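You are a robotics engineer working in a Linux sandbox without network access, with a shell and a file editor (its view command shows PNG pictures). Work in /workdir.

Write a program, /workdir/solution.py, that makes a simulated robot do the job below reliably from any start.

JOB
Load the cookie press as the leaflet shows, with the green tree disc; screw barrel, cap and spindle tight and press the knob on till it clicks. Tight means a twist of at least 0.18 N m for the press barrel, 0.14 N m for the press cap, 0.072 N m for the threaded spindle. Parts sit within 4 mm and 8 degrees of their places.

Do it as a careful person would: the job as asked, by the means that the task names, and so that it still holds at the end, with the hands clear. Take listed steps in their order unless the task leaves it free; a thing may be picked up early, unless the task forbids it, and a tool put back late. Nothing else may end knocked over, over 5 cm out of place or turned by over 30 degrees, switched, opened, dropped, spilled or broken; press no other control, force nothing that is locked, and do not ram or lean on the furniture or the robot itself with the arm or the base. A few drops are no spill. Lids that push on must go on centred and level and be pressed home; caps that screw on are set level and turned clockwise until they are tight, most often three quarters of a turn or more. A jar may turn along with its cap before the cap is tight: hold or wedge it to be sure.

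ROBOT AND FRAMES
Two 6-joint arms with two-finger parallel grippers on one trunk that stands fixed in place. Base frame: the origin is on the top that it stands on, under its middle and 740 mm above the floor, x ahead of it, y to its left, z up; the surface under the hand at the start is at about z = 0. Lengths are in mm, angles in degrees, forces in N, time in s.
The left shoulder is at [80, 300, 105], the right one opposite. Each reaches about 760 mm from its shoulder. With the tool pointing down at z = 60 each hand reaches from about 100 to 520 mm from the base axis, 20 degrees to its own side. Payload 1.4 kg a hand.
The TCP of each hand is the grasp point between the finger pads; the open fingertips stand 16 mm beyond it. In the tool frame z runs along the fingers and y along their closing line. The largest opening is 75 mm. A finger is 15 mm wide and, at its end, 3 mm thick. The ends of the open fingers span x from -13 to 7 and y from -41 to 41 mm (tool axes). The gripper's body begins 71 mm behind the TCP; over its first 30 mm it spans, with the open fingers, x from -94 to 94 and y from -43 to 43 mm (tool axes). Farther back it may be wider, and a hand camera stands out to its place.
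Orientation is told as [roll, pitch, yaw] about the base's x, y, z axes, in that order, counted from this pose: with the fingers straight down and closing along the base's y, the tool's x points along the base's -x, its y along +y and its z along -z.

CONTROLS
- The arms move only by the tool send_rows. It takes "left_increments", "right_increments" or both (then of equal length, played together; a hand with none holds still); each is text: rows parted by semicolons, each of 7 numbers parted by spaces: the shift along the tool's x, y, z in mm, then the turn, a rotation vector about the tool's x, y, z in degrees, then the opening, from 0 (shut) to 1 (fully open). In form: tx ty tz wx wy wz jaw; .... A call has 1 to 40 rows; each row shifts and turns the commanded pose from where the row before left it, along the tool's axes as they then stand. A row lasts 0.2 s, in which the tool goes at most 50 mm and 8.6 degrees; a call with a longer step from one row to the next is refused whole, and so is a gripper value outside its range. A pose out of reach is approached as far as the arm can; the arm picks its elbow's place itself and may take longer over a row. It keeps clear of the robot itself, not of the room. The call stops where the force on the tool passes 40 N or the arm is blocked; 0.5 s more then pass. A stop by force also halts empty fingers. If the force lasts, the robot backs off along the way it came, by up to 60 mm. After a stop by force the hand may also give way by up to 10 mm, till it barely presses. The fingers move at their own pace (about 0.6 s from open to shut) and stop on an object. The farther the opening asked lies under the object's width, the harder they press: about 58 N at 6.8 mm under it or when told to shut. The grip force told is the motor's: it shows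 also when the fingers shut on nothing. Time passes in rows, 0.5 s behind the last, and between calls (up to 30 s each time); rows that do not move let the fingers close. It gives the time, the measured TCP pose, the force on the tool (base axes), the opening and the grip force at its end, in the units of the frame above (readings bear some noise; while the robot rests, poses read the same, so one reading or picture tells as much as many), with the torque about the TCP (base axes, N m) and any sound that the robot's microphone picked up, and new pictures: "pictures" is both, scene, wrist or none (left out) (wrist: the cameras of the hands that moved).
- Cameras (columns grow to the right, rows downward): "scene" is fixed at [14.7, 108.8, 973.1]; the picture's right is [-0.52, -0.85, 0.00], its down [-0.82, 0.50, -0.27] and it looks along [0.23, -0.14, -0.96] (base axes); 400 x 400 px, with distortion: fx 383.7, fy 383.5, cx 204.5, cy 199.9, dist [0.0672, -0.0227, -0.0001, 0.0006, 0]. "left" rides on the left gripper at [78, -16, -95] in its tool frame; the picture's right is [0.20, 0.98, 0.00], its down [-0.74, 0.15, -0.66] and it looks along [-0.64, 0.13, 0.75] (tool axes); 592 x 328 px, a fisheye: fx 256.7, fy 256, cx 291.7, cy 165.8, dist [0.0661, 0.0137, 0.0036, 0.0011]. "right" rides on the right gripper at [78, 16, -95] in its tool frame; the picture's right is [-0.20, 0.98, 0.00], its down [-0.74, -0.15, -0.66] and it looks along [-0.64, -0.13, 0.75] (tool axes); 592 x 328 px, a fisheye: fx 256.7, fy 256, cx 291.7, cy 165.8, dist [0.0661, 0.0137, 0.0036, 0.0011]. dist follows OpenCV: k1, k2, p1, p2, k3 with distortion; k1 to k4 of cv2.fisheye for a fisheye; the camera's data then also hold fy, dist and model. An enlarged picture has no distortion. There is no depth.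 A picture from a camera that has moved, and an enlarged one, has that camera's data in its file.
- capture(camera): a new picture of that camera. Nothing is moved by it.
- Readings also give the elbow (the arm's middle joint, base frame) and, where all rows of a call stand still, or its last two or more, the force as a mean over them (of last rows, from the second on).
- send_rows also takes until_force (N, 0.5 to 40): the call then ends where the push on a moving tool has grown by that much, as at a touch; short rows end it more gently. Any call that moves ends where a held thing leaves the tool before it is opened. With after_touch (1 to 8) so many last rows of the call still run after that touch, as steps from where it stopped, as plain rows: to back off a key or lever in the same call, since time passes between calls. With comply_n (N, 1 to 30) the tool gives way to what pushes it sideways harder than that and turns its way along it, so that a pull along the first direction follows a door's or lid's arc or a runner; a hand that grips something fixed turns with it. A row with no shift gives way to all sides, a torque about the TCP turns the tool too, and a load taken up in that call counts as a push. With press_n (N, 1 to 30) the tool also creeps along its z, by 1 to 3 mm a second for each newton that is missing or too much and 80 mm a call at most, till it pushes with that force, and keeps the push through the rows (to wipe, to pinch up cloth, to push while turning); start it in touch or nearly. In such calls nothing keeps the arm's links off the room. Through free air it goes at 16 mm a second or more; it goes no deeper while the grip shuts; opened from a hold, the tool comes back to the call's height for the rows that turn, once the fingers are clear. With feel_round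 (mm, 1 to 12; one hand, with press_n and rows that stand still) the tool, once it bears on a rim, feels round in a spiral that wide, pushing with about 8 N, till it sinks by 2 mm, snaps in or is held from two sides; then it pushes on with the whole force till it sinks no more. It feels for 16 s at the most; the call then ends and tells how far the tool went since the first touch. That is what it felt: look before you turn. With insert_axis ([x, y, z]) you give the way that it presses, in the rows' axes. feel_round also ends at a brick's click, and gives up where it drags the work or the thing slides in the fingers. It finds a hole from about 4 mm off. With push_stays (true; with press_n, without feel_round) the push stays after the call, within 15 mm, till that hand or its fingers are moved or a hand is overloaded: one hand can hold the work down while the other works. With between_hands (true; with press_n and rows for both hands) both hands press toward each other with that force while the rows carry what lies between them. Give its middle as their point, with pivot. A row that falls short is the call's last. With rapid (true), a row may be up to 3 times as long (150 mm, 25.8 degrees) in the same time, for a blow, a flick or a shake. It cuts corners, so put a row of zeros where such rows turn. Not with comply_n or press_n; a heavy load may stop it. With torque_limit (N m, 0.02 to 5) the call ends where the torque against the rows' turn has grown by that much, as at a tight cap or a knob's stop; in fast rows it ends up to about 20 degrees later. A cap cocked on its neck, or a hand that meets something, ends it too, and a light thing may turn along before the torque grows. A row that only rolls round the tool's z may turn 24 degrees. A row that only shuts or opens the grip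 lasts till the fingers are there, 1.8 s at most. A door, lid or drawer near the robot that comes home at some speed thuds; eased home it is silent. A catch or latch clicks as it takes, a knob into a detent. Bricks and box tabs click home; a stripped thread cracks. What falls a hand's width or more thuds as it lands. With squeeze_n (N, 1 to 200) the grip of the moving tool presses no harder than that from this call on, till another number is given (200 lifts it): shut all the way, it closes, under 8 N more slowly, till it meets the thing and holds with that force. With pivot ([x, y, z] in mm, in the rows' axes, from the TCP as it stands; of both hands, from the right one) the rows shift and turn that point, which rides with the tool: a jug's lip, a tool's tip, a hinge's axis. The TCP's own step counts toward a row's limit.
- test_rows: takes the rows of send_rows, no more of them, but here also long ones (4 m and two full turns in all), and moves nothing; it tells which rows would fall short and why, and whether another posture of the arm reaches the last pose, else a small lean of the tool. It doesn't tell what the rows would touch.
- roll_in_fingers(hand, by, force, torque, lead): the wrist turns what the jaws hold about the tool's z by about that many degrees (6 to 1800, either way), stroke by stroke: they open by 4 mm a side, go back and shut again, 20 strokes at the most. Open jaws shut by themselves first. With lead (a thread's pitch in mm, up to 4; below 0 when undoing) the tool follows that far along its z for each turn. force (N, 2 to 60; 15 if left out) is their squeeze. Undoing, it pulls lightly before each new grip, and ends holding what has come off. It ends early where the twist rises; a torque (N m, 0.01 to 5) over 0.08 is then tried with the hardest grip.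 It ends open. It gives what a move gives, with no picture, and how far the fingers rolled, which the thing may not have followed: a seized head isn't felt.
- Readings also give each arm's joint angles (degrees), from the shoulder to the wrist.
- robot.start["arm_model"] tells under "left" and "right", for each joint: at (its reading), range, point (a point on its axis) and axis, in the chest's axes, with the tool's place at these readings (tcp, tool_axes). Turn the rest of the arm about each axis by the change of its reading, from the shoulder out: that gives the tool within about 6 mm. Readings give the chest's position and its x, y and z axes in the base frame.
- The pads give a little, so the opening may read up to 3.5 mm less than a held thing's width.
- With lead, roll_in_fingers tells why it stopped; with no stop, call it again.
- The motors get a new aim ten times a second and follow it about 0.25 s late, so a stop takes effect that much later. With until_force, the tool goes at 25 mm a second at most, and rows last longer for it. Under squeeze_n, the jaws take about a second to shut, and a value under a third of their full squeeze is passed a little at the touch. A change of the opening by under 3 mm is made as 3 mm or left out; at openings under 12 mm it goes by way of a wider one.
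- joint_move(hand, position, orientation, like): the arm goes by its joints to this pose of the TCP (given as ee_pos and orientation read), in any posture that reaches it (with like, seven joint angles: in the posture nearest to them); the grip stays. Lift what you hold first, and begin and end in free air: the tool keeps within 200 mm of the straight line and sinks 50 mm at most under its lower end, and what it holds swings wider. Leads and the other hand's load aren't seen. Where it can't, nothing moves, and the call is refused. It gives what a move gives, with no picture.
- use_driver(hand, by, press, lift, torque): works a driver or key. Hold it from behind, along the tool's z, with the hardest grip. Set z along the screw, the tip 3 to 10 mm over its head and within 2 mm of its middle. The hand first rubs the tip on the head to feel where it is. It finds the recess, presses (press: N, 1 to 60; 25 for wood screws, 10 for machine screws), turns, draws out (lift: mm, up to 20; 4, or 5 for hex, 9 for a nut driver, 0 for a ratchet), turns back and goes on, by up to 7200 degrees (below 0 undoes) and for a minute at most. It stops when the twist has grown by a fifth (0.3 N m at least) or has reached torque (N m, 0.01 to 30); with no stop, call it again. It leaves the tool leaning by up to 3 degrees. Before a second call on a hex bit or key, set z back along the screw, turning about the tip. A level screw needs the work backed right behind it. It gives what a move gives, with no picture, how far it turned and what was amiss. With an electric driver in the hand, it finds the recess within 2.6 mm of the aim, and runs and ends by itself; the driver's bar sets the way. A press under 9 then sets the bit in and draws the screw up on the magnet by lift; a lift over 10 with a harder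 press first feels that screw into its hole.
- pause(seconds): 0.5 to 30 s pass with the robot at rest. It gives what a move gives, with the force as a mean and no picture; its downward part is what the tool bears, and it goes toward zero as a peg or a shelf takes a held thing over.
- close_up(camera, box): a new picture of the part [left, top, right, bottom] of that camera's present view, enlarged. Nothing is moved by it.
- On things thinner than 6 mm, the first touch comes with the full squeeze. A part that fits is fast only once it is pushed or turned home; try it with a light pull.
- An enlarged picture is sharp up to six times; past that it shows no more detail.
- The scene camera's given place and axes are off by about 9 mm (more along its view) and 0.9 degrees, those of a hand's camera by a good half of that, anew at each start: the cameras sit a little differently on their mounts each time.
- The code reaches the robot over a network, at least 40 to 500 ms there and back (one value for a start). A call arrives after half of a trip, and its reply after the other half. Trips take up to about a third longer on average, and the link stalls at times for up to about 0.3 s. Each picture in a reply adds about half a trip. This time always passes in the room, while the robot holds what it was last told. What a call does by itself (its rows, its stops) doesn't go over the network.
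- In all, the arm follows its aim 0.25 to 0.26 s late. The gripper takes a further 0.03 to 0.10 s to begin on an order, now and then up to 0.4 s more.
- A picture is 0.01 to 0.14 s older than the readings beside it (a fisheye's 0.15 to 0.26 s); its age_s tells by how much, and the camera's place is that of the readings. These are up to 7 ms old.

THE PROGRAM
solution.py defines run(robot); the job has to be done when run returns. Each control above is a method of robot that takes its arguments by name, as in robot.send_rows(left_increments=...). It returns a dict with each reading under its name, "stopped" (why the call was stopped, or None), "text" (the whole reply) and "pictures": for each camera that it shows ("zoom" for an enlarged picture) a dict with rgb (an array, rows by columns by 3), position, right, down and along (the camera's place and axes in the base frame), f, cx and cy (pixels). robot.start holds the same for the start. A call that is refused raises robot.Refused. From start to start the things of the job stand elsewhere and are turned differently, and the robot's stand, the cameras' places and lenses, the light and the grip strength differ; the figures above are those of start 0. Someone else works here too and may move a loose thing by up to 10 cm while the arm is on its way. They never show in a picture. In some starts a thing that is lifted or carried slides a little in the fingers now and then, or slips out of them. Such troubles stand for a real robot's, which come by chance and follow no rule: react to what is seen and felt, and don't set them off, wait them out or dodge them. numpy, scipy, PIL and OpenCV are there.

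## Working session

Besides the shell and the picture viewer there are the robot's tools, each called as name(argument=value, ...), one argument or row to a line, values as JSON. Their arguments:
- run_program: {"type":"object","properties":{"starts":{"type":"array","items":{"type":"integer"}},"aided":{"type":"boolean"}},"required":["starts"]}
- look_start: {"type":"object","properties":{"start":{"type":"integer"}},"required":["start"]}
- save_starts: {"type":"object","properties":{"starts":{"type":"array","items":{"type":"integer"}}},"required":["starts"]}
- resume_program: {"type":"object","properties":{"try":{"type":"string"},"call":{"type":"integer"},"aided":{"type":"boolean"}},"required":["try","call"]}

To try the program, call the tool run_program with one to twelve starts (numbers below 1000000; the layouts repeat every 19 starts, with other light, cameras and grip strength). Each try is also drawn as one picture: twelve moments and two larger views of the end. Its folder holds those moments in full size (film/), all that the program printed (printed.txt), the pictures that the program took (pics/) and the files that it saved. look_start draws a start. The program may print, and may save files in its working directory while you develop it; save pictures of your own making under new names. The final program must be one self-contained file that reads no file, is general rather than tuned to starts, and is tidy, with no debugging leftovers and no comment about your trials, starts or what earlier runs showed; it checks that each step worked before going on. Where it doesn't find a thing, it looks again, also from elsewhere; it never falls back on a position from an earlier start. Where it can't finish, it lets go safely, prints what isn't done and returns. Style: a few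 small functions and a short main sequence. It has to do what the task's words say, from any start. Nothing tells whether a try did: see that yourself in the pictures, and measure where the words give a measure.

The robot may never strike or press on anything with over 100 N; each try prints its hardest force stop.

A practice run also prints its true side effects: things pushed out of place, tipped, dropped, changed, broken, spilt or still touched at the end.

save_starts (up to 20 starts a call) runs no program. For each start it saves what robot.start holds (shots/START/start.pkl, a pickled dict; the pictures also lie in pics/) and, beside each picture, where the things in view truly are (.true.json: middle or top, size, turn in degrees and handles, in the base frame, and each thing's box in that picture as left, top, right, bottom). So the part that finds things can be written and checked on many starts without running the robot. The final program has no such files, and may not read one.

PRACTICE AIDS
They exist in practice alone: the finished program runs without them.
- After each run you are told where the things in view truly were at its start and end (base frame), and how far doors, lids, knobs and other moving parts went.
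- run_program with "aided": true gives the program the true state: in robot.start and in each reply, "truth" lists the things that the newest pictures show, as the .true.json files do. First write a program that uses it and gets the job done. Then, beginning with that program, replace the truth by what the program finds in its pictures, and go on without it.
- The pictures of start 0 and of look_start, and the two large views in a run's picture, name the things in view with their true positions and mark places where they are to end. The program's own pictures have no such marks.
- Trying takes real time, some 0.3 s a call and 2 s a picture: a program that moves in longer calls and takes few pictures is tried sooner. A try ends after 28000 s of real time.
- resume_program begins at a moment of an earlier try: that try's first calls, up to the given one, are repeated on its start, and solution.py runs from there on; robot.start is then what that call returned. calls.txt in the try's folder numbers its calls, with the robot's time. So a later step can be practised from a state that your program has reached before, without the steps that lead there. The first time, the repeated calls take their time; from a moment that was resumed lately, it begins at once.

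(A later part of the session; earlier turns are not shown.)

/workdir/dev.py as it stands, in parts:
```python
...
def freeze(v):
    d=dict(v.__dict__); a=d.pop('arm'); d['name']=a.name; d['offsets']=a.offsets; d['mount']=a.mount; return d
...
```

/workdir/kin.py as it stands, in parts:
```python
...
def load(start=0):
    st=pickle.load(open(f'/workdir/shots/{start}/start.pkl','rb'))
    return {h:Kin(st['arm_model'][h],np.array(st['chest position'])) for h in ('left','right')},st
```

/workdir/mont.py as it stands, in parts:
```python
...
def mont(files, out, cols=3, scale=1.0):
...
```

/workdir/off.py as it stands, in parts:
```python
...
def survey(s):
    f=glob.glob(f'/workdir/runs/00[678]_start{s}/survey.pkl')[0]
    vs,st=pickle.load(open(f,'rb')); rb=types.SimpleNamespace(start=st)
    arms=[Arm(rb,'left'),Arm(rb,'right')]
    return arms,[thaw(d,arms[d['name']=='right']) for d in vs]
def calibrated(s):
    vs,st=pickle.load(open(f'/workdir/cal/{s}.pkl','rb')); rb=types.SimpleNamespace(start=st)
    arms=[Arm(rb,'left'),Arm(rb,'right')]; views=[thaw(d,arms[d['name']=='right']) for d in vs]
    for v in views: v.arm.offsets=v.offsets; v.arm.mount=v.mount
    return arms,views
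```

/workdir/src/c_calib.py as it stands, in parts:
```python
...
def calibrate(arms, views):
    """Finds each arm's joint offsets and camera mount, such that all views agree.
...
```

```bash
cd /workdir && ls && cat build.sh && wc -l src/*.py && cat src/a_geom.py src/b_cam.py
```

```text
__pycache__
ba.py
build.sh
core.py
dev.py
errfit.py
errfit2.py
kin.py
mont.py
off.py
pics
runs
shots
solution.py
src
start0
t_calib.py
t_design.py
t_stiff.py
t_tips.py
tmp
vis.py
cat /workdir/src/*.py > /workdir/core.py
  118 src/a_geom.py
   44 src/b_cam.py
   94 src/c_calib.py
   88 src/d_arm.py
   24 src/m_survey.py
  368 total
"""Loads a cookie press with two arms, as its leaflet shows.

The hand cameras first calibrate the arms and survey the table. Every part is round, so its
place is found by fitting its turned outline to the edges in a picture. Lengths are in mm,
angles in degrees, poses are 4 x 4 matrices in the base frame.
"""
import itertools
from collections import namedtuple

import cv2
import numpy as np
from scipy import ndimage
from scipy.spatial.transform import Rotation

X, Y, UP = np.eye(3)
HANGING = np.diag([-1.0, 1.0, -1.0])    # the tool's axes with the fingers straight down


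class Trouble(Exception):
    """A step did not work."""


# ---------------------------------------------------------------- geometry

def norm(v):
    return np.linalg.norm(v, axis=-1)


def unit(v):
    return v / (norm(v)[..., None] + 1e-12)


def turn(vector):
    return Rotation.from_rotvec(vector, degrees=True).as_matrix()


def turn_of(matrix):
    return Rotation.from_matrix(matrix).as_rotvec(degrees=True)


def angle(a, b):
    return np.degrees(np.arctan2(norm(np.cross(a, b)), np.sum(a * b, -1)))


def pose(point=(0, 0, 0), axes=np.eye(3)):
    point = np.asarray(point, float)
    out = np.zeros(np.broadcast_shapes(point.shape[:-1], axes.shape[:-2]) + (4, 4))
    out[..., :3, :3], out[..., :3, 3], out[..., 3, 3] = axes, point, 1
    return out


def carry(frame, points):
    """Points given in a frame, told in the frame that it stands in."""
    return points @ np.swapaxes(frame[..., :3, :3], -1, -2) + (
        frame[:3, 3] if frame.ndim == 2 else frame[..., None, :3, 3])


def swing(point, vector):
    """The motion that turns by a rotation vector about a point."""
    axes = turn(vector)
    return pose(point - axes @ point, axes)


def across(axis):
    """Two directions square to an axis and to each other."""
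    u = unit(np.cross(Y if abs(axis[1]) < 0.9 else UP, axis))
    return u, np.cross(axis, u)


def facing(yaw, pitch=0.0, lean=0.0):
    """Tool axes: the fingers point down, then out by pitch and aside by lean, toward yaw."""
    return turn(yaw * UP) @ turn(lean * X) @ turn(-pitch * Y) @ HANGING


class Linkage:
    """An arm's kinematics, for many postures at once."""
    JOINTS = [0, 1, 3, 4, 5, 6]

    def __init__(self, model, chest):
        self.home, self.limits, points, axes = (
            np.array(model[key])[self.JOINTS] for key in ("at", "range", "point", "axis"))
        self.points, self.axes = points + chest, unit(axes)
        self.tool = pose(np.add(model["tcp"], chest), turn(turn_of(np.array(model["tool_axes"]).T)))

    def forward(self, q):
        """The tool's pose, and a point on each joint's axis with its direction."""
        frame, points, axes = np.eye(4), [], []
        for j in range(6):
            frame = frame @ swing(self.points[j], (q[..., j, None] - self.home[j]) * self.axes[j])
            axes.append(frame[..., :3, :3] @ self.axes[j])
            points.append(frame[..., :3, :3] @ self.points[j] + frame[..., :3, 3])
        return frame @ self.tool, np.stack(points, -2), np.stack(axes, -2)

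    def inverse(self, goal):
        """Joint angles for tool poses, and how many degrees they keep from the joints' ends."""
        q = np.zeros(goal.shape[:-2] + (6,)) + self.home
        wrist = goal[..., :3, :] @ np.linalg.solve(self.tool, np.append(self.points[5], 1))
        out = wrist - self.points[0]
        heading = np.degrees(np.arctan2(out[..., 1], out[..., 0]))
        q[..., 0] = heading * self.axes[0, 2]
        side = turn(heading[..., None] * UP) @ Y
        roll = np.arctan2(np.sum(goal[..., :3, 0] * side, -1), np.sum(goal[..., :3, 1] * side, -1))
        q[..., 5] = -np.degrees(roll) * self.axes[5, 2]
        for _ in range(25):
            tool, points, axes = self.forward(q)
            twist = turn_of(goal[..., :3, :3] @ np.swapaxes(tool[..., :3, :3], -1, -2))
            miss = np.concatenate([goal[..., :3, 3] - tool[..., :3, 3], 3 * twist], -1)
            if norm(miss).max() < 0.01:
                break
            lever = np.radians(np.cross(axes, tool[..., None, :3, 3] - points))
            slope = np.concatenate([lever, 3 * axes], -1)
            step = np.linalg.solve(slope @ np.swapaxes(slope, -1, -2) + 0.02 * np.eye(6),
                                   slope @ miss[..., None])[..., 0]
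            q = q + step * 20 / np.maximum(20, norm(step))[..., None]
        room = np.minimum(q - self.limits[:, 0], self.limits[:, 1] - q).min(-1)
        return q, np.where(norm(miss) < 0.5, room, -90.0)


# ---------------------------------------------------------------- cameras

class View:
    """A hand camera's picture with the posture that it was taken in."""

    def __init__(self, arm, picture):
        self.arm, self.q, self.width, self.rgb = arm, arm.q, arm.width, picture["rgb"]
        self.focus = np.array([picture["f"], picture.get("fy", picture["f"])])
        self.centre = np.array([picture["cx"], picture["cy"]])
        self.fisheye = picture["dist"] if picture.get("model") == "fisheye" else None
        self.place()

    def place(self):
        self.tool = self.arm.links.forward(self.q + self.arm.offsets)[0]
        self.frame = self.tool @ self.arm.mount
        self.eye = self.frame[:3, 3]

    def bend(self, off_axis):
        return np.polyval(np.append(self.fisheye[::-1], 1), off_axis ** 2)

    def project(self, points):
        local = (points - self.eye) @ self.frame[:3, :3]
        side = norm(local[..., :2]) + 1e-9
        off_axis = np.arctan2(side, local[..., 2])
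        if self.fisheye is None:
            radius = np.tan(np.minimum(off_axis, 1.5))
        else:
            radius = off_axis * self.bend(off_axis)
        return self.centre + self.focus * local[..., :2] * (radius / side)[..., None]

    def rays(self, pixels):
        """Directions of sight in the camera's own axes."""
        flat = (pixels - self.centre) / self.focus
        radius = norm(flat)[..., None]
        off_axis = np.arctan(radius)
        if self.fisheye is not None:
            for _ in range(12):
                off_axis = radius / self.bend(off_axis)
        return np.concatenate([unit(flat) * np.sin(off_axis), np.cos(off_axis)], -1)

    def inside(self, pixels, border=2):
        return np.all((pixels > border) & (pixels < np.array(self.rgb.shape[1::-1]) - 1 - border), -1)
```

```bash
cd /workdir && cat src/c_calib.py src/d_arm.py src/m_survey.py dev.py off.py mont.py solution.py t_tips.py
```

```text
# ---------------------------------------------------------------- calibration

FINGERTIPS = np.array([[1.5, -38.6, 16.0], [1.5, 38.6, 16.0]])     # open, in the tool's frame


def matched_rays(views):
    """For pairs of views, the rays to the features that both show."""
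    sift, matcher = cv2.SIFT_create(900, contrastThreshold=0.015), cv2.BFMatcher()
    features = []
    for view in views:
        points, looks = sift.detectAndCompute(cv2.cvtColor(view.rgb, cv2.COLOR_RGB2GRAY), None)
        features.append((view.rays(np.array([p.pt for p in points]) - 0.25), looks))
    for i, j in itertools.combinations(range(len(views)), 2):
        pairs = [(m.queryIdx, m.trainIdx) for m, rival in matcher.knnMatch(features[i][1], features[j][1], k=2)
                 if m.distance < 0.72 * rival.distance]
        pairs = np.array(pairs, int).reshape(-1, 2)
        a, b = features[i][0][pairs[:, 0]], features[j][0][pairs[:, 1]]
        moved = angle(a, b) > 1
        if moved.sum() >= 15:
            yield i, j, a[moved], b[moved]


def fingertip_rays(views):
    """Rays to the tips of the open fingers, which stay dark and in place while the hand moves."""
    view, zoom = views[0], 4
    grey = np.percentile([v.rgb[..., 0] for v in views], 75, axis=0).astype(np.float32)
    grey = cv2.resize(grey, None, fx=zoom, fy=zoom, interpolation=cv2.INTER_CUBIC)
    rays = []
    for tip in FINGERTIPS:
        end, root = view.project(carry(view.tool, np.array([tip, tip - 15 * UP])))
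        corner = ((end - 40) * zoom).astype(int)
        patch = grey[corner[1]:corner[1] + 80 * zoom, corner[0]:corner[0] + 80 * zoom]
        dark = patch < (np.percentile(patch, 4) + np.median(patch)) / 2
        labels = ndimage.label(dark)[0]
        finger = labels == np.bincount(labels[-1][labels[-1] > 0], minlength=1).argmax()
        pixels = (np.argwhere(finger)[:, ::-1] + corner + 0.5) / zoom - 0.5
        reach = pixels @ unit(end - root)
        rays.append(view.rays(pixels[reach > reach.max() - 1.2].mean(0)))
    return np.array(rays)


def calibrate(arms, views):
    """Finds each arm's joint offsets and camera mount, such that all views agree.

    The unknowns are six offsets and six mount errors an arm, and each view's play in the joints.
    """
    pairs = list(matched_rays(views))
    if len(pairs) < 2 * len(views):
        raise Trouble("the hand cameras show too little to calibrate the arms by")
    tips = [fingertip_rays([v for v in views if v.arm is arm]) for arm in arms]
    mounts = [arm.mount for arm in arms]
    spread = np.concatenate([[1.5, 0.7, 1, 2.5, 2.5, 2.5, 5, 5, 5, 0.5, 0.5, 0.5]] * len(arms)
                            + [[0.12, 0.08, 0.1, 0.2, 0.2, 0.2]] * len(views))
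    owner = [arms.index(view.arm) for view in views]
    columns = [np.r_[12 * k:12 * k + 12, 12 * len(arms) + 6 * i + np.arange(6)] for i, k in enumerate(owner)]

    def mount(k, x):
        return pose(mounts[k][:3, 3] + x[..., 6:9], turn(x[..., 9:12]) @ mounts[k][:3, :3])

    def nudged(x):
        return x + 1e-3 * np.eye(len(x) + 1, len(x), -1)

    def add(where, misses, tolerance, weight):
        slope = (misses[1:] - misses[0]) / 1e-3
        weighted = slope * weight / (1 + (misses[0] / tolerance) ** 2) ** 2
        np.add.at(curvature, np.ix_(where, where), weighted @ slope.T)
        np.add.at(gradient, where, weighted @ misses[0])

    x = np.zeros(len(spread))
    for tolerance in np.r_[np.geomspace(4, 0.2, 12), 0.2, 0.2]:
        curvature, gradient = np.diag(spread ** -2), x / spread ** 2
        frames = []
        for view, k, where in zip(views, owner, columns):
            y = nudged(x[where])
            frames.append(view.arm.links.forward(view.q + y[:, :6] + y[:, 12:])[0] @ mount(k, y))
        for i, j, a, b in pairs:
            one, other = frames[i][np.r_[0:19, [0] * 18]], frames[j][np.r_[[0] * 19, 1:19]]
            base = unit(other[:, None, :3, 3] - one[:, None, :3, 3])
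            a, b = a @ np.swapaxes(one[:, :3, :3], 1, 2), b @ np.swapaxes(other[:, :3, :3], 1, 2)
            gap = np.sum(np.cross(a, b) * base, -1) / np.hypot(norm(np.cross(a, base)), norm(np.cross(b, base)))
            add(np.r_[columns[i], columns[j]], np.degrees(gap), tolerance, 0.3 / tolerance ** 2)
        for k, seen in enumerate(tips):
            where = np.arange(12 * k, 12 * k + 12)
            expected = unit(carry(np.linalg.inv(mount(k, nudged(x[where]))), FINGERTIPS))
            add(where, np.degrees(expected - seen).reshape(13, -1), 10 * tolerance, TIPW)
        x -= np.linalg.solve(curvature, gradient)
    for k, arm in enumerate(arms):
        arm.offsets, arm.mount = x[12 * k:12 * k + 6], mount(k, x[12 * k:12 * k + 12])
    for i, view in enumerate(views):
        view.q = view.q + x[columns[i][12:]]
        view.place()


TIPW = 40
# ---------------------------------------------------------------- arms

class Arm:
    """One arm. Its poses are true ones: the joint offsets are taken off on the way to the motors."""

    def __init__(self, robot, name):
        self.robot, self.name, self.side = robot, name, 1 if name == "left" else -1
        self.links = Linkage(robot.start["arm_model"][name], np.array(robot.start["chest position"]))
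        self.offsets, self.jaw = np.zeros(6), 1.0
        self.read(robot.start)
        self.order = self.reading
        picture = robot.start["pictures"][name]
        axes = turn(turn_of(np.array([picture[key] for key in ("right", "down", "along")]).T))
        self.mount = np.linalg.inv(self.reading) @ pose(picture["position"], axes)
        self.lens = picture

    def read(self, reply):
        def value(key):
            return np.array(reply[f"{self.name}_{key}"])
        axes = Rotation.from_euler("xyz", value("orientation"), degrees=True).as_matrix() @ HANGING
        self.reply, self.reading = reply, pose(value("ee_pos"), axes)
        self.q = self.links.inverse(self.reading)[0]
        self.width, self.force, self.moment = float(value("grip_width")), value("force"), value("moment")

    @property
    def tool(self):
        """Where the tool is."""
        return self.links.forward(self.q + self.offsets)[0]

    @property
    def aim(self):
        """Where the tool was last told to be."""
        return self.links.forward(self.links.inverse(self.order)[0] + self.offsets)[0]

    def joints(self, goals):
        """The motor angles for true poses, and their room to the joints' ends."""
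        q, room = self.links.inverse(goals)
        q = q - self.offsets
        ends = np.minimum(q - self.links.limits[:, 0], self.links.limits[:, 1] - q).min(-1)
        return q, np.where(room > -90, ends, room)

    def play(self, postures, rest=0, **options):
        """Sends postures as rows. False if the arm was stopped or fell short on the way."""
        orders = list(self.links.forward(np.reshape(postures, (-1, 6)))[0]) if len(postures) else [self.order]
        orders += orders[-1:] * rest
        for first in range(0, len(orders), 40):
            rows = []
            for order in orders[first:first + 40]:
                step, self.order = np.linalg.inv(self.order) @ order, order
                rows.append(" ".join(f"{v:.3f}" for v in (*step[:3, 3], *turn_of(step[:3, :3]), self.jaw)))
            self.read(self.robot.send_rows(**{f"{self.name}_increments": ";".join(rows)}, **options))
            if self.reply["stopped"] or "out of reach" in self.reply["text"]:
                self.order = self.reading
                return False
        return True

    def paced(self, path, pace):
        """Postures along path(0..1), no farther apart than pace mm and 7.5 degrees."""
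        tools = self.links.forward(path(np.linspace(0, 1, 13)[:, None]))[0]
        steps = np.linalg.inv(tools[:-1]) @ tools[1:]
        rows = 12 * max(norm(steps[:, :3, 3]).max() / pace, norm(turn_of(steps[:, :3, :3])).max() / 7.5)
        return path(np.linspace(0, 1, int(rows) + 2)[1:, None])

    def arc(self, start, goal, pace=35):
        """Postures from one pose to another, straight in the joints."""
        a, b = self.joints(np.array([start, goal]))[0]
        return self.paced(lambda t: a + t * (b - a), pace)

    def line(self, start, goal, pace=20):
        """Postures from one pose to another, straight in space."""
        shift, twist = goal[:3, 3] - start[:3, 3], turn_of(goal[:3, :3] @ start[:3, :3].T)
        return self.paced(
            lambda t: self.joints(pose(start[:3, 3] + t * shift, turn(t * twist) @ start[:3, :3]))[0], pace)

    def look(self):
        return View(self, self.robot.capture(camera=self.name)["pictures"][self.name])

    def zoom(self, points, margin=12):
        """An enlarged picture of the part of the view that holds these points."""
        pixels = View(self, self.lens).project(points)
        middle, half = (pixels.max(0) + pixels.min(0)) / 2, np.ptp(pixels, axis=0).max() / 2 + margin
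        size = np.array(self.lens["rgb"].shape[1::-1])
        half = min(max(half, 45), size.min() / 2)
        middle = np.clip(middle, half, size - half)
        box = [int(v) for v in (*(middle - half), *(middle + half))]
        return View(self, self.robot.close_up(camera=self.name, box=box)["pictures"]["zoom"])


# ---------------------------------------------------------------- survey

# For the left arm, mirrored for the right: the tool's x, y, z, yaw, pitch and lean.
LOOKOUTS = [(320, 300, 160, 0, 0, 0), (215, 280, 160, -10, 3, 0), (250, 130, 160, -20, 0, 0),
            (220, 30, 170, -100, 5, 25), (160, 80, 270, -45, 35, 0), (220, 160, 190, 0, 40, -30),
            (260, 330, 270, -55, 35, 25)]
PARKING = (230, 340, 210, 5, 20, 0)


def station(arm, x, y, z, yaw, pitch, lean):
    return pose([x, y * arm.side, z], facing(yaw * arm.side, pitch, lean * arm.side))


def tour(arm):
    """Pictures from all of an arm's lookouts."""
    arm.play(arm.line(arm.aim, pose([-10, 0, 150 - arm.aim[2, 3]]) @ arm.aim))
    views = []
    for lookout in LOOKOUTS:
        arm.play(arm.arc(arm.aim, station(arm, *lookout)), rest=3, pictures="wrist")
        views.append(View(arm, arm.reply["pictures"][arm.name]))
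    arm.play(arm.arc(arm.aim, station(arm, *PARKING)))
    return views


"""dev harness: logs every call to log.txt and keeps replies in log.pkl"""
import sys; sys.path.insert(0,'/workdir')
import pickle, time, traceback, numpy as np
import core
from core import *
np.set_printoptions(precision=2,suppress=True,linewidth=220)
F=None
def log(*a):
    global F
    if F is None: F=open('log.txt','w')
    print(*a,file=F,flush=True)
def extra(r): return [l for l in r['text'].split('\n') if not l.startswith(('left_','right_','chest','clock')) and 'allow a turn' not in l and 'times; it has' not in l]
def short(n): return n.replace('press ','').replace('chilled ','').replace('threaded ','').replace('nose ','').replace(' log','').replace('tree ','')
def truth(r): return {short(t['name']):t for t in r.get('truth',[])}
class Spy:
    def __init__(s,robot): s.robot=robot; s.start=robot.start; s.Refused=robot.Refused; s.n=0; s.clock=0; s.truth=truth(robot.start)
    def __getattr__(s,name):
        def call(**kw):
            r=getattr(s.robot,name)(**kw); s.n+=1; s.clock=r.get('clock',s.clock); s.truth.update(truth(r))
            h=[k[:-11] for k in kw if k.endswith('_increments')] or ([kw['hand']] if 'hand' in kw else [])
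            o={k:v for k,v in kw.items() if not k.endswith('_increments') and k!='pictures'}
            if h:
                h=h[0]; n=kw.get(h+'_increments','').count(';')+1
                log(f' #{s.n} {s.clock} {h[0]} n{n}',o or '',r[h+'_ee_pos'],r[h+'_orientation'],'F',r.get(h+'_mean force',r[h+'_force']),r[h+'_moment'],'w',r[h+'_grip_width'],r[h+'_finger_force'],r['stopped'] or '',extra(r) or '')
            return r
        return call
def freeze(v):
    d=dict(v.__dict__); a=d.pop('arm'); d['name']=a.name; d['offsets']=a.offsets; d['mount']=a.mount; return d
def thaw(d,arm=None):
    v=View.__new__(View); v.__dict__.update(d); v.arm=arm; return v
"""offline helpers"""
from dev import *
import glob, json, types
from mont import mont, scatter
def tru(s): return truth({'truth':json.load(open(f'/workdir/shots/{s%19}/pics/000_scene.true.json'))['things']})
def survey(s):
    f=glob.glob(f'/workdir/runs/00[678]_start{s}/survey.pkl')[0]
    vs,st=pickle.load(open(f,'rb')); rb=types.SimpleNamespace(start=st)
    arms=[Arm(rb,'left'),Arm(rb,'right')]
    return arms,[thaw(d,arms[d['name']=='right']) for d in vs]
def calibrated(s):
    vs,st=pickle.load(open(f'/workdir/cal/{s}.pkl','rb')); rb=types.SimpleNamespace(start=st)
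    arms=[Arm(rb,'left'),Arm(rb,'right')]; views=[thaw(d,arms[d['name']=='right']) for d in vs]
    for v in views: v.arm.offsets=v.offsets; v.arm.mount=v.mount
    return arms,views
import sys, cv2, numpy as np
def mont(files, out, cols=3, scale=1.0):
    ims=[cv2.imread(f) if isinstance(f,str) else f for f in files]
    ims=[cv2.resize(i,None,fx=scale,fy=scale,interpolation=cv2.INTER_CUBIC if scale>1 else cv2.INTER_AREA) for i in ims]
    h=max(i.shape[0] for i in ims); w=max(i.shape[1] for i in ims)
    rows=(len(ims)+cols-1)//cols
    M=np.zeros((rows*h,cols*w,3),np.uint8)
    for k,i in enumerate(ims):
        M[k//cols*h:k//cols*h+i.shape[0],k%cols*w:k%cols*w+i.shape[1]]=i
        if isinstance(files[k],str):
            cv2.putText(M,files[k].split('/')[-1][:-4],(k%cols*w+3,k//cols*h+12),cv2.FONT_HERSHEY_SIMPLEX,0.4,(0,255,255),1)
    cv2.imwrite(out,M)
if __name__=='__main__':
    mont(sys.argv[4:],sys.argv[1],int(sys.argv[2]),float(sys.argv[3]))
def scatter(series,title='',size=(250,220),ylim=None):
    im=np.full((size[1],size[0],3),255,np.uint8); A=np.concatenate([np.c_[x,y] for x,y in series]); lo=A.min(0); hi=A.max(0)+1e-6
    if ylim: lo[1],hi[1]=ylim
    f=lambda x,y:(int(10+(x-lo[0])/(hi[0]-lo[0])*(size[0]-20)),int(size[1]-10-(y-lo[1])/(hi[1]-lo[1])*(size[1]-30)))
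    cv2.line(im,f(lo[0],0),f(hi[0],0),(200,200,200)); cv2.line(im,f(0,lo[1]),f(0,hi[1]),(200,200,200))
    for (x,y),c in zip(series,[(255,0,0),(0,150,0),(0,0,255),(0,0,0),(200,0,200),(0,150,200)]*3):
        for a,b in zip(x,y): cv2.circle(im,f(a,b),2,c,-1)
    cv2.putText(im,f'{title} x{lo[0]:.2f}..{hi[0]:.2f} y{lo[1]:.2f}..{hi[1]:.2f}',(2,12),0,0.35,(0,0,0)); return im
import sys; sys.path.insert(0,'/workdir')
from dev import *
def run(robot):
    robot=Spy(robot)
    arms=[Arm(robot,'left'),Arm(robot,'right')]
    views=[v for a in arms for v in tour(a)]
    pickle.dump(([freeze(v) for v in views],robot.start),open('survey.pkl','wb'))
from off import *
core.TIPW=0
rows=[];ims=[]
for s in range(19):
    arms,views=survey(s); m0=[a.mount for a in arms]
    tips=[fingertip_rays([v for v in views if v.arm is a]) for a in arms]
    try: calibrate(arms,views)
    except Trouble as e: print(s,e); continue
    for a,t,m in zip(arms,tips,m0):
        d=t@a.mount[:3,:3].T; e=a.mount[:3,3]
        # points on both rays with equal x,z and y gap 77.2
        from scipy.optimize import least_squares
        r=least_squares(lambda k:(e+k[1]*d[1])-(e+k[0]*d[0])-[0,77.2,0],[140,140]); P=e+r.x[:,None]*d
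        rows.append(np.r_[P.mean(0),P.mean(0)-(a.mount-m)[:3,3],r.fun])
        print(s,a.name,rows[-1],a.offsets)
rows=np.array(rows); print(np.mean(rows[::2],0),np.mean(rows[1::2],0),rows.std(0),sep='\n')
```

View /workdir/start0/pics/000_scene.png

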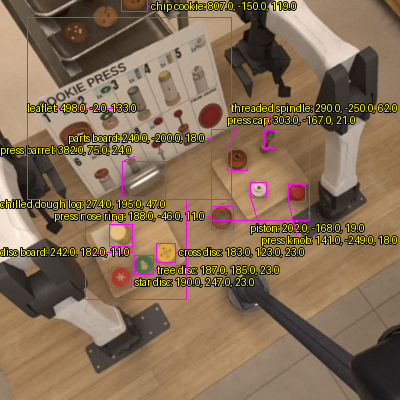

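```bash
cd /workdir && ls pics tmp runs runs/004_start2 runs/004_start2/pics | head -150; cat shots/0/pics/000_scene.true.json | head -80
```

```text
pics:

runs:
002_start0
003_start0
004_start2
005_start11
005_start2
005_start8
006_start0
006_start3
006_start6
007_start1
007_start10
007_start11
007_start12
007_start13
007_start14
007_start2
007_start4
007_start5
007_start7
007_start8
007_start9
008_start15
008_start16
008_start17
008_start18

runs/004_start2:
calls.txt
film
film.png
log.pkl
pics
printed.txt
solution.py

runs/004_start2/pics:
000_left.json
000_left.png
000_right.json
000_right.png
000_scene.json
000_scene.png
006_right.json
006_right.png
007_zoom.json
007_zoom.png
011_right.json
011_right.png
012_zoom.json
012_zoom.png
015_right.json
015_right.png
017_zoom.json
017_zoom.png
020_right.json
020_right.png
021_zoom.json
021_zoom.png
025_right.json
025_right.png
026_zoom.json
026_zoom.png
030_right.json
030_right.png
031_zoom.json
031_zoom.png
034_right.json
034_right.png
036_zoom.json
036_zoom.png
039_right.json
039_right.png
040_zoom.json
040_zoom.png
044_right.json
044_right.png
045_zoom.json
045_zoom.png
046_zoom.json
046_zoom.png
047_zoom.json
047_zoom.png
053_left.json
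053_left.png
054_zoom.json
054_zoom.png
058_left.json
058_left.png
059_zoom.json
059_zoom.png
063_left.json
063_left.png
064_zoom.json
064_zoom.png
067_left.json
067_left.png
069_zoom.json
069_zoom.png
072_left.json
072_left.png
073_zoom.json
073_zoom.png
077_right.json
077_right.png
077_scene.json
077_scene.png
078_zoom.json
078_zoom.png
079_left.json
079_left.png
079_scene.json
079_scene.png
080_zoom.json
080_zoom.png

tmp:
a.png
b.png
c.png
{"time_s": 0.0, "things": [{"name": "press nose ring", "centre": [188.0, -46.0, 11.0], "size": [56.0, 56.0, 22.0], "yaw": -93.0, "tilt": 0, "foot_top_z": [0.0, 22.0], "box": [211, 206, 233, 229]}, {"name": "tree disc", "centre": [187.0, 185.0, 23.0], "size": [47.0, 47.0, 2.0], "yaw": -93.0, "tilt": 0, "foot_top_z": [22.0, 24.0], "box": [134, 255, 153, 274]}, {"name": "chilled dough log", "centre": [274.0, 195.0, 47.0], "size": [39.0, 38.0, 79.0], "yaw": -150.0, "tilt": 0, "foot_top_z": [8.0, 87.0], "box": [109, 224, 132, 246]}, {"name": "piston", "centre": [202.0, -168.0, 19.0], "size": [41.0, 41.0, 23.0], "yaw": 47.0, "tilt": 0, "foot_top_z": [8.0, 31.0], "box": [250, 182, 266, 197]}, {"name": "press barrel", "centre": [382.0, 75.0, 24.0], "size": [47.0, 47.0, 105.0], "yaw": 2.0, "tilt": 90, "foot_top_z": [-9.0, 57.0], "box": [122, 161, 165, 197]}, {"name": "press cap", "centre": [303.0, -167.0, 21.0], "size": [56.0, 56.0, 26.0], "yaw": 50.0, "tilt": 0, "foot_top_z": [8.0, 34.0], "box": [227, 149, 247, 170]}, {"name": "threaded spindle", "centre": [290.0, -250.0, 62.0], "size": [22.0, 22.0, 108.0], "yaw": -90.0, "tilt": 0, "foot_top_z": [8.0, 116.0], "box": [264, 130, 275, 148]}, {"name": "press knob", "centre": [141.0, -249.0, 18.0], "size": [44.0, 44.0, 21.0], "yaw": -30.0, "tilt": 21, "foot_top_z": [-3.0, 38.0], "box": [288, 184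, 305, 201]}, {"name": "parts board", "centre": [240.0, -200.0, 18.0], "size": [200.0, 190.0, 36.0], "yaw": -90.0, "tilt": 0, "foot_top_z": [0.0, 36.0], "box": [211, 129, 309, 220]}, {"name": "disc board", "centre": [242.0, 182.0, 11.0], "size": [200.0, 190.0, 22.0], "yaw": -93.0, "tilt": 0, "foot_top_z": [0.0, 22.0], "box": [85, 199, 186, 299]}, {"name": "star disc", "centre": [190.0, 247.0, 23.0], "size": [47.0, 47.0, 2.0], "yaw": -93.0, "tilt": 0, "foot_top_z": [22.0, 24.0], "box": [111, 267, 131, 287]}, {"name": "cross disc", "centre": [183.0, 123.0, 23.0], "size": [47.0, 47.0, 2.0], "yaw": -93.0, "tilt": 0, "foot_top_z": [22.0, 24.0], "box": [156, 243, 175, 262]}, {"name": "leaflet", "centre": [498.0, -2.0, 133.0], "size": [420.0, 193.0, 265.0], "yaw": -91.0, "tilt": 0, "foot_top_z": [0.0, 265.0], "box": [27, 17, 231, 199]}, {"name": "chip cookie", "centre": [807.0, -150.0, 119.0], "size": [64.0, 61.0, 12.0], "yaw": -83.0, "tilt": 0, "foot_top_z": [113.0, 125.0], "box": [121, -6, 147, 11]}]}
```

```bash
cd /workdir && python mont.py tmp/a.png 5 0.55 runs/004_start2/pics/*zoom.png && cat runs/004_start2/pics/007_zoom.json
```

```text
{"position": [199.6, -95.7, 154.9], "right": [-0.5754, 0.8179, 0.0029], "down": [0.6204, 0.4341, 0.6532], "along": [0.5329, 0.3777, -0.7572], "f": 1100.4, "cx": 30.6, "cy": 634.1, "age_s": 0.227}
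```

View /workdir/tmp/a.png

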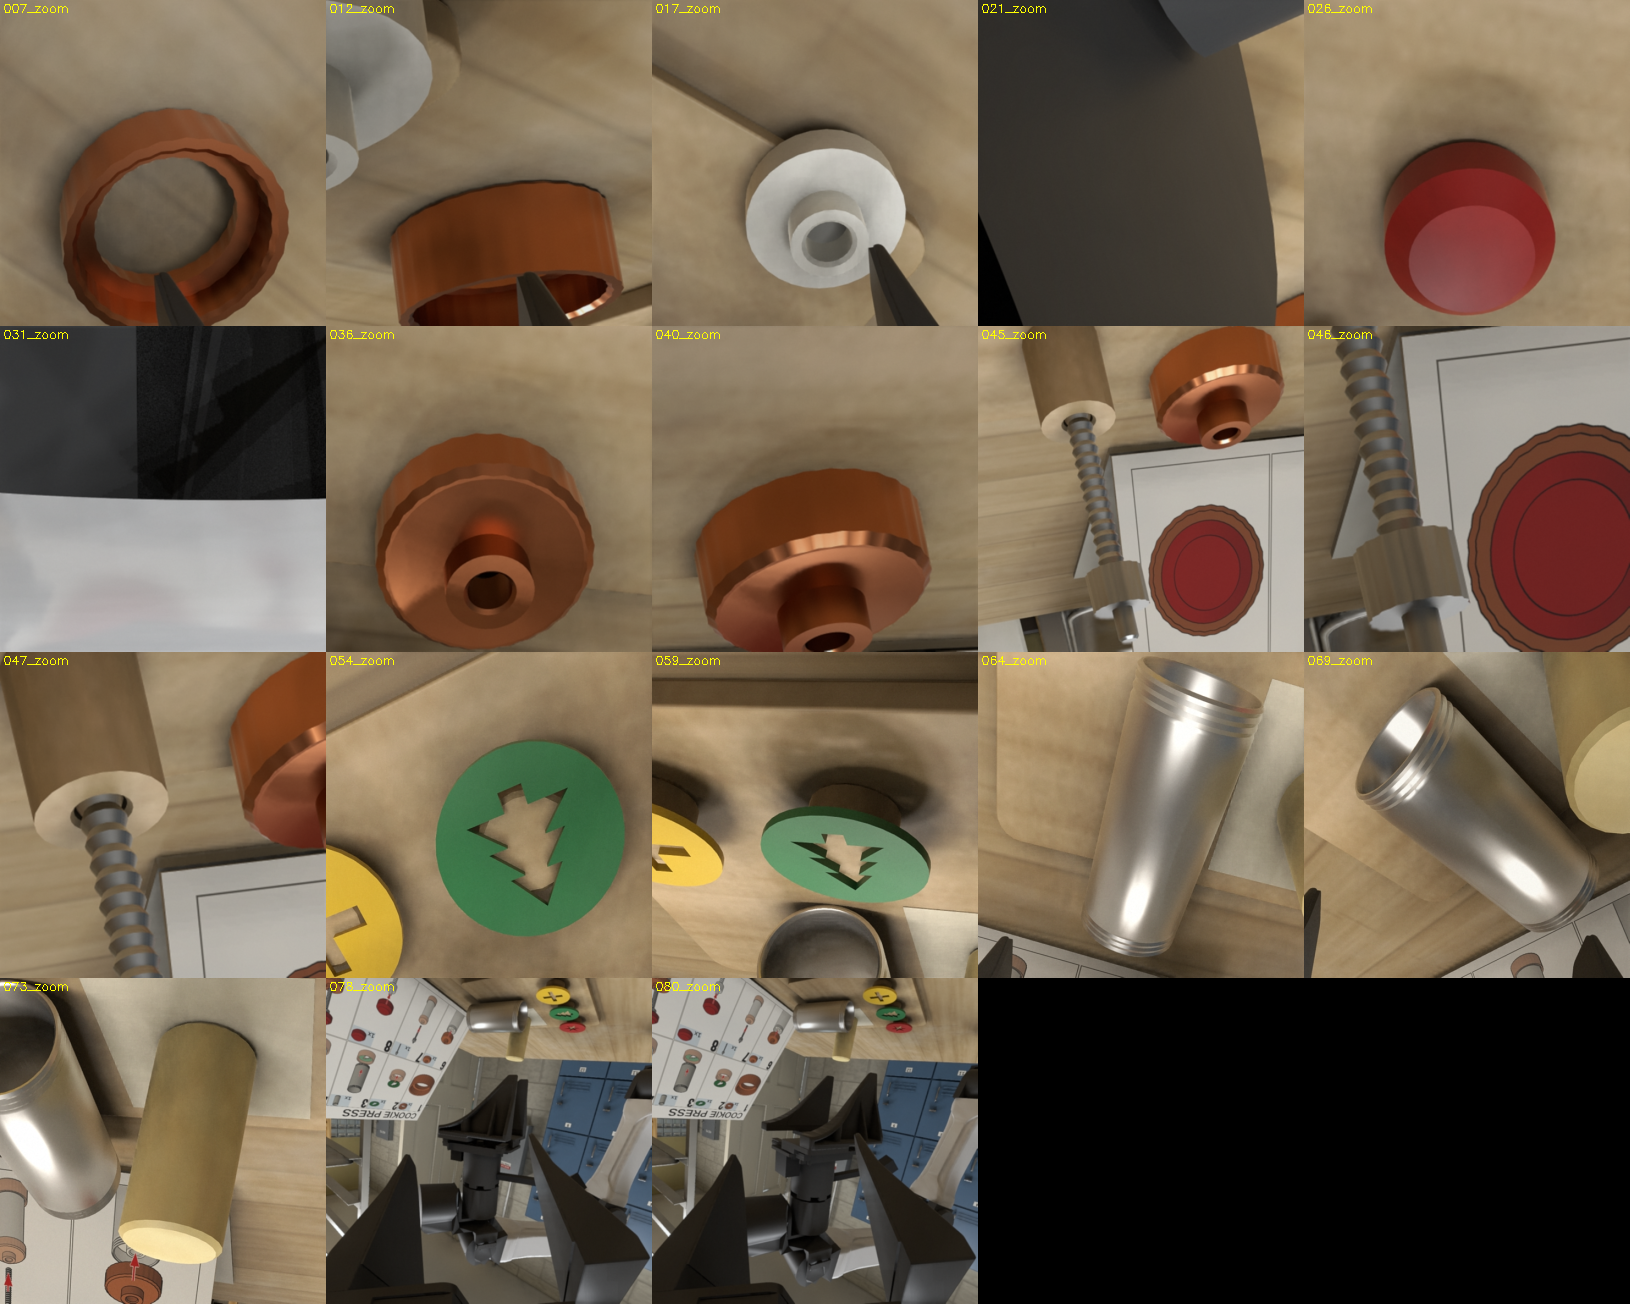

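```bash
cd /workdir && sed -i 's/FINGERTIPS = np.array(\[\[1.5, -38.6, 16.0\], \[1.5, 38.6, 16.0\]\])/FINGERTIPS = np.array([[5.3, -38.6, 15.0], [5.3, 38.6, 15.0]])/' src/c_calib.py && sh build.sh && mkdir -p cal && cat > t_cal.py <<'E'
from off import *
import sys
for s in map(int,sys.argv[1:]):
    arms,views=survey(s); m0=[a.mount for a in arms]
    calibrate(arms,views)
    st=pickle.load(open(glob.glob(f'/workdir/runs/00[678]_start{s}/survey.pkl')[0],'rb'))[1]
    pickle.dump(([freeze(v) for v in views],st),open(f'cal/{s}.pkl','wb'))
    print(s,*[np.r_[a.offsets,(a.mount-m)[:3,3]] for a,m in zip(arms,m0)])
E
export OMP_NUM_THREADS=1; python t_cal.py 0 1 2 3 4 5 6 7 8 9 & python t_cal.py 10 11 12 13 14 15 16 17 18; wait
```

```text
10 [ 2.18  0.13 -0.93 -1.72  1.01 -0.11  1.4   0.35 -6.68] [-2.03  0.15  0.22  2.76 -0.41 -1.99  4.64 -0.89 -3.09]
11 [ 1.3   0.37 -0.54 -0.79 -1.25  0.41  0.65  2.87  4.98] [-0.87  0.21  0.09  3.54  3.22 -0.53 -8.96  0.65  7.49]
12 [ 0.61  0.5  -0.05 -1.21  0.68  0.31 -6.84  6.28  8.7 ] [-0.14  1.28 -0.85  0.99  1.75 -1.77  3.71 -0.89 -7.57]
13 [ 1.3   0.44 -0.42  0.54  2.37  1.29 -1.28  4.08 -3.88] [-1.61  1.02 -0.09  2.71 -2.34  0.17  2.6  -4.35  0.67]
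14 [-0.43  0.89  0.53  3.01  0.69 -6.14  2.21 -2.88 -2.92] [ 1.56  1.05 -0.41  1.27  2.09 -1.87 -2.82 -1.78  5.29]
15 [-0.19  0.42 -0.09  2.88  0.01 -2.96 -1.16  2.87  1.55] [ 1.19  0.42  0.19  2.1   2.32 -0.98 -9.84  0.67  3.97]
16 [-1.78  0.63 -0.25  0.01 -0.73 -2.75 -1.79  4.73  8.77] [ 2.11  0.38 -0.4  -3.8   0.79 -0.53 -4.38 -2.93  7.36]
17 [ 0.57  0.28 -0.58 -3.83 -1.12  4.8  -6.97  2.58  0.49] [-1.76  0.81 -0.44 -0.75 -1.27 -0.47  3.28 -2.6  -4.64]
18 [-0.88  0.47  0.06  3.54  2.23  0.01 -2.18 -0.43  2.92] [ 1.66  0.61 -0.8  -0.31 -0.35  0.09  2.16 -0.33  5.64]
0 [ 0.89  0.64 -0.69 -2.1  -0.92 -0.7   5.72  3.18 -2.5 ] [-1.17  0.81 -0.35  0.79  0.85  1.64  2.58  4.26 -9.1 ]
1 [ 2.8   0.43 -0.85 -3.45  1.51 -2.85 -1.14 -5.65 -2.09] [-2.44  0.51  0.15  1.53 -1.   -1.45 -0.73 -1.7  -2.88]
2 [ 0.44  0.36 -0.6  -0.67 -3.48  3.54  0.73 -0.33 -5.95] [-1.85  0.33  0.09  3.05 -0.05 -0.89  7.33  5.95  0.48]
3 [ 1.45  0.65 -0.79 -1.85  1.49  0.32  2.    1.86 -6.28] [-1.27  0.55 -0.26  0.66 -0.2   0.69  0.01 -2.2  -3.12]
4 [-0.74  0.69 -0.48 -1.85 -4.6   2.36  2.71 -1.25  1.17] [-0.74  0.8  -0.35 -0.01  0.05 -2.89 -6.34  1.8   4.01]
5 [ 1.18  0.43 -0.15  0.85  0.05  2.15  1.17  7.87  0.14] [-1.22  0.62  0.39  4.12  0.09  0.16  5.6  -6.42  4.26]
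6 [ 0.57  0.3  -0.8  -1.14  2.23  2.49  9.68 -1.53 -6.49] [-0.82  0.8  -0.59 -0.29 -0.39  2.14 -1.11 -4.93 -2.52]
7 [ 1.    0.58 -0.74 -0.4   2.01  1.94 -5.65 -2.34  8.28] [-1.6   0.77 -0.05  0.69 -3.26 -3.73 -4.01 -1.35 -0.06]
8 [ 0.98  0.64 -0.7   1.46  1.16  0.27  6.29  2.34 -4.15] [-1.1   0.71  0.07  2.79 -1.15 -1.76  4.27 -0.29 -3.91]
9 [-1.28  0.36  0.14  2.41  0.68 -0.01  4.27  2.01  0.67] [ 0.88  0.66 -0.66 -0.65 -1.66  1.25  4.74 -6.97 -8.83]
```

```bash
cd /workdir && cat > tmp/v.py <<'E'
import sys; sys.path.insert(0,'/workdir')
from off import *
ims=[]
for s in (1,4,6,9,13,17):
    arms,views=calibrated(s)
    ims+=[views[i].rgb[...,::-1].copy() for i in (0,2,9,13)]
mont(ims,'tmp/a.png',4,0.7)
E
python tmp/v.py
```

```text
(no output)
```

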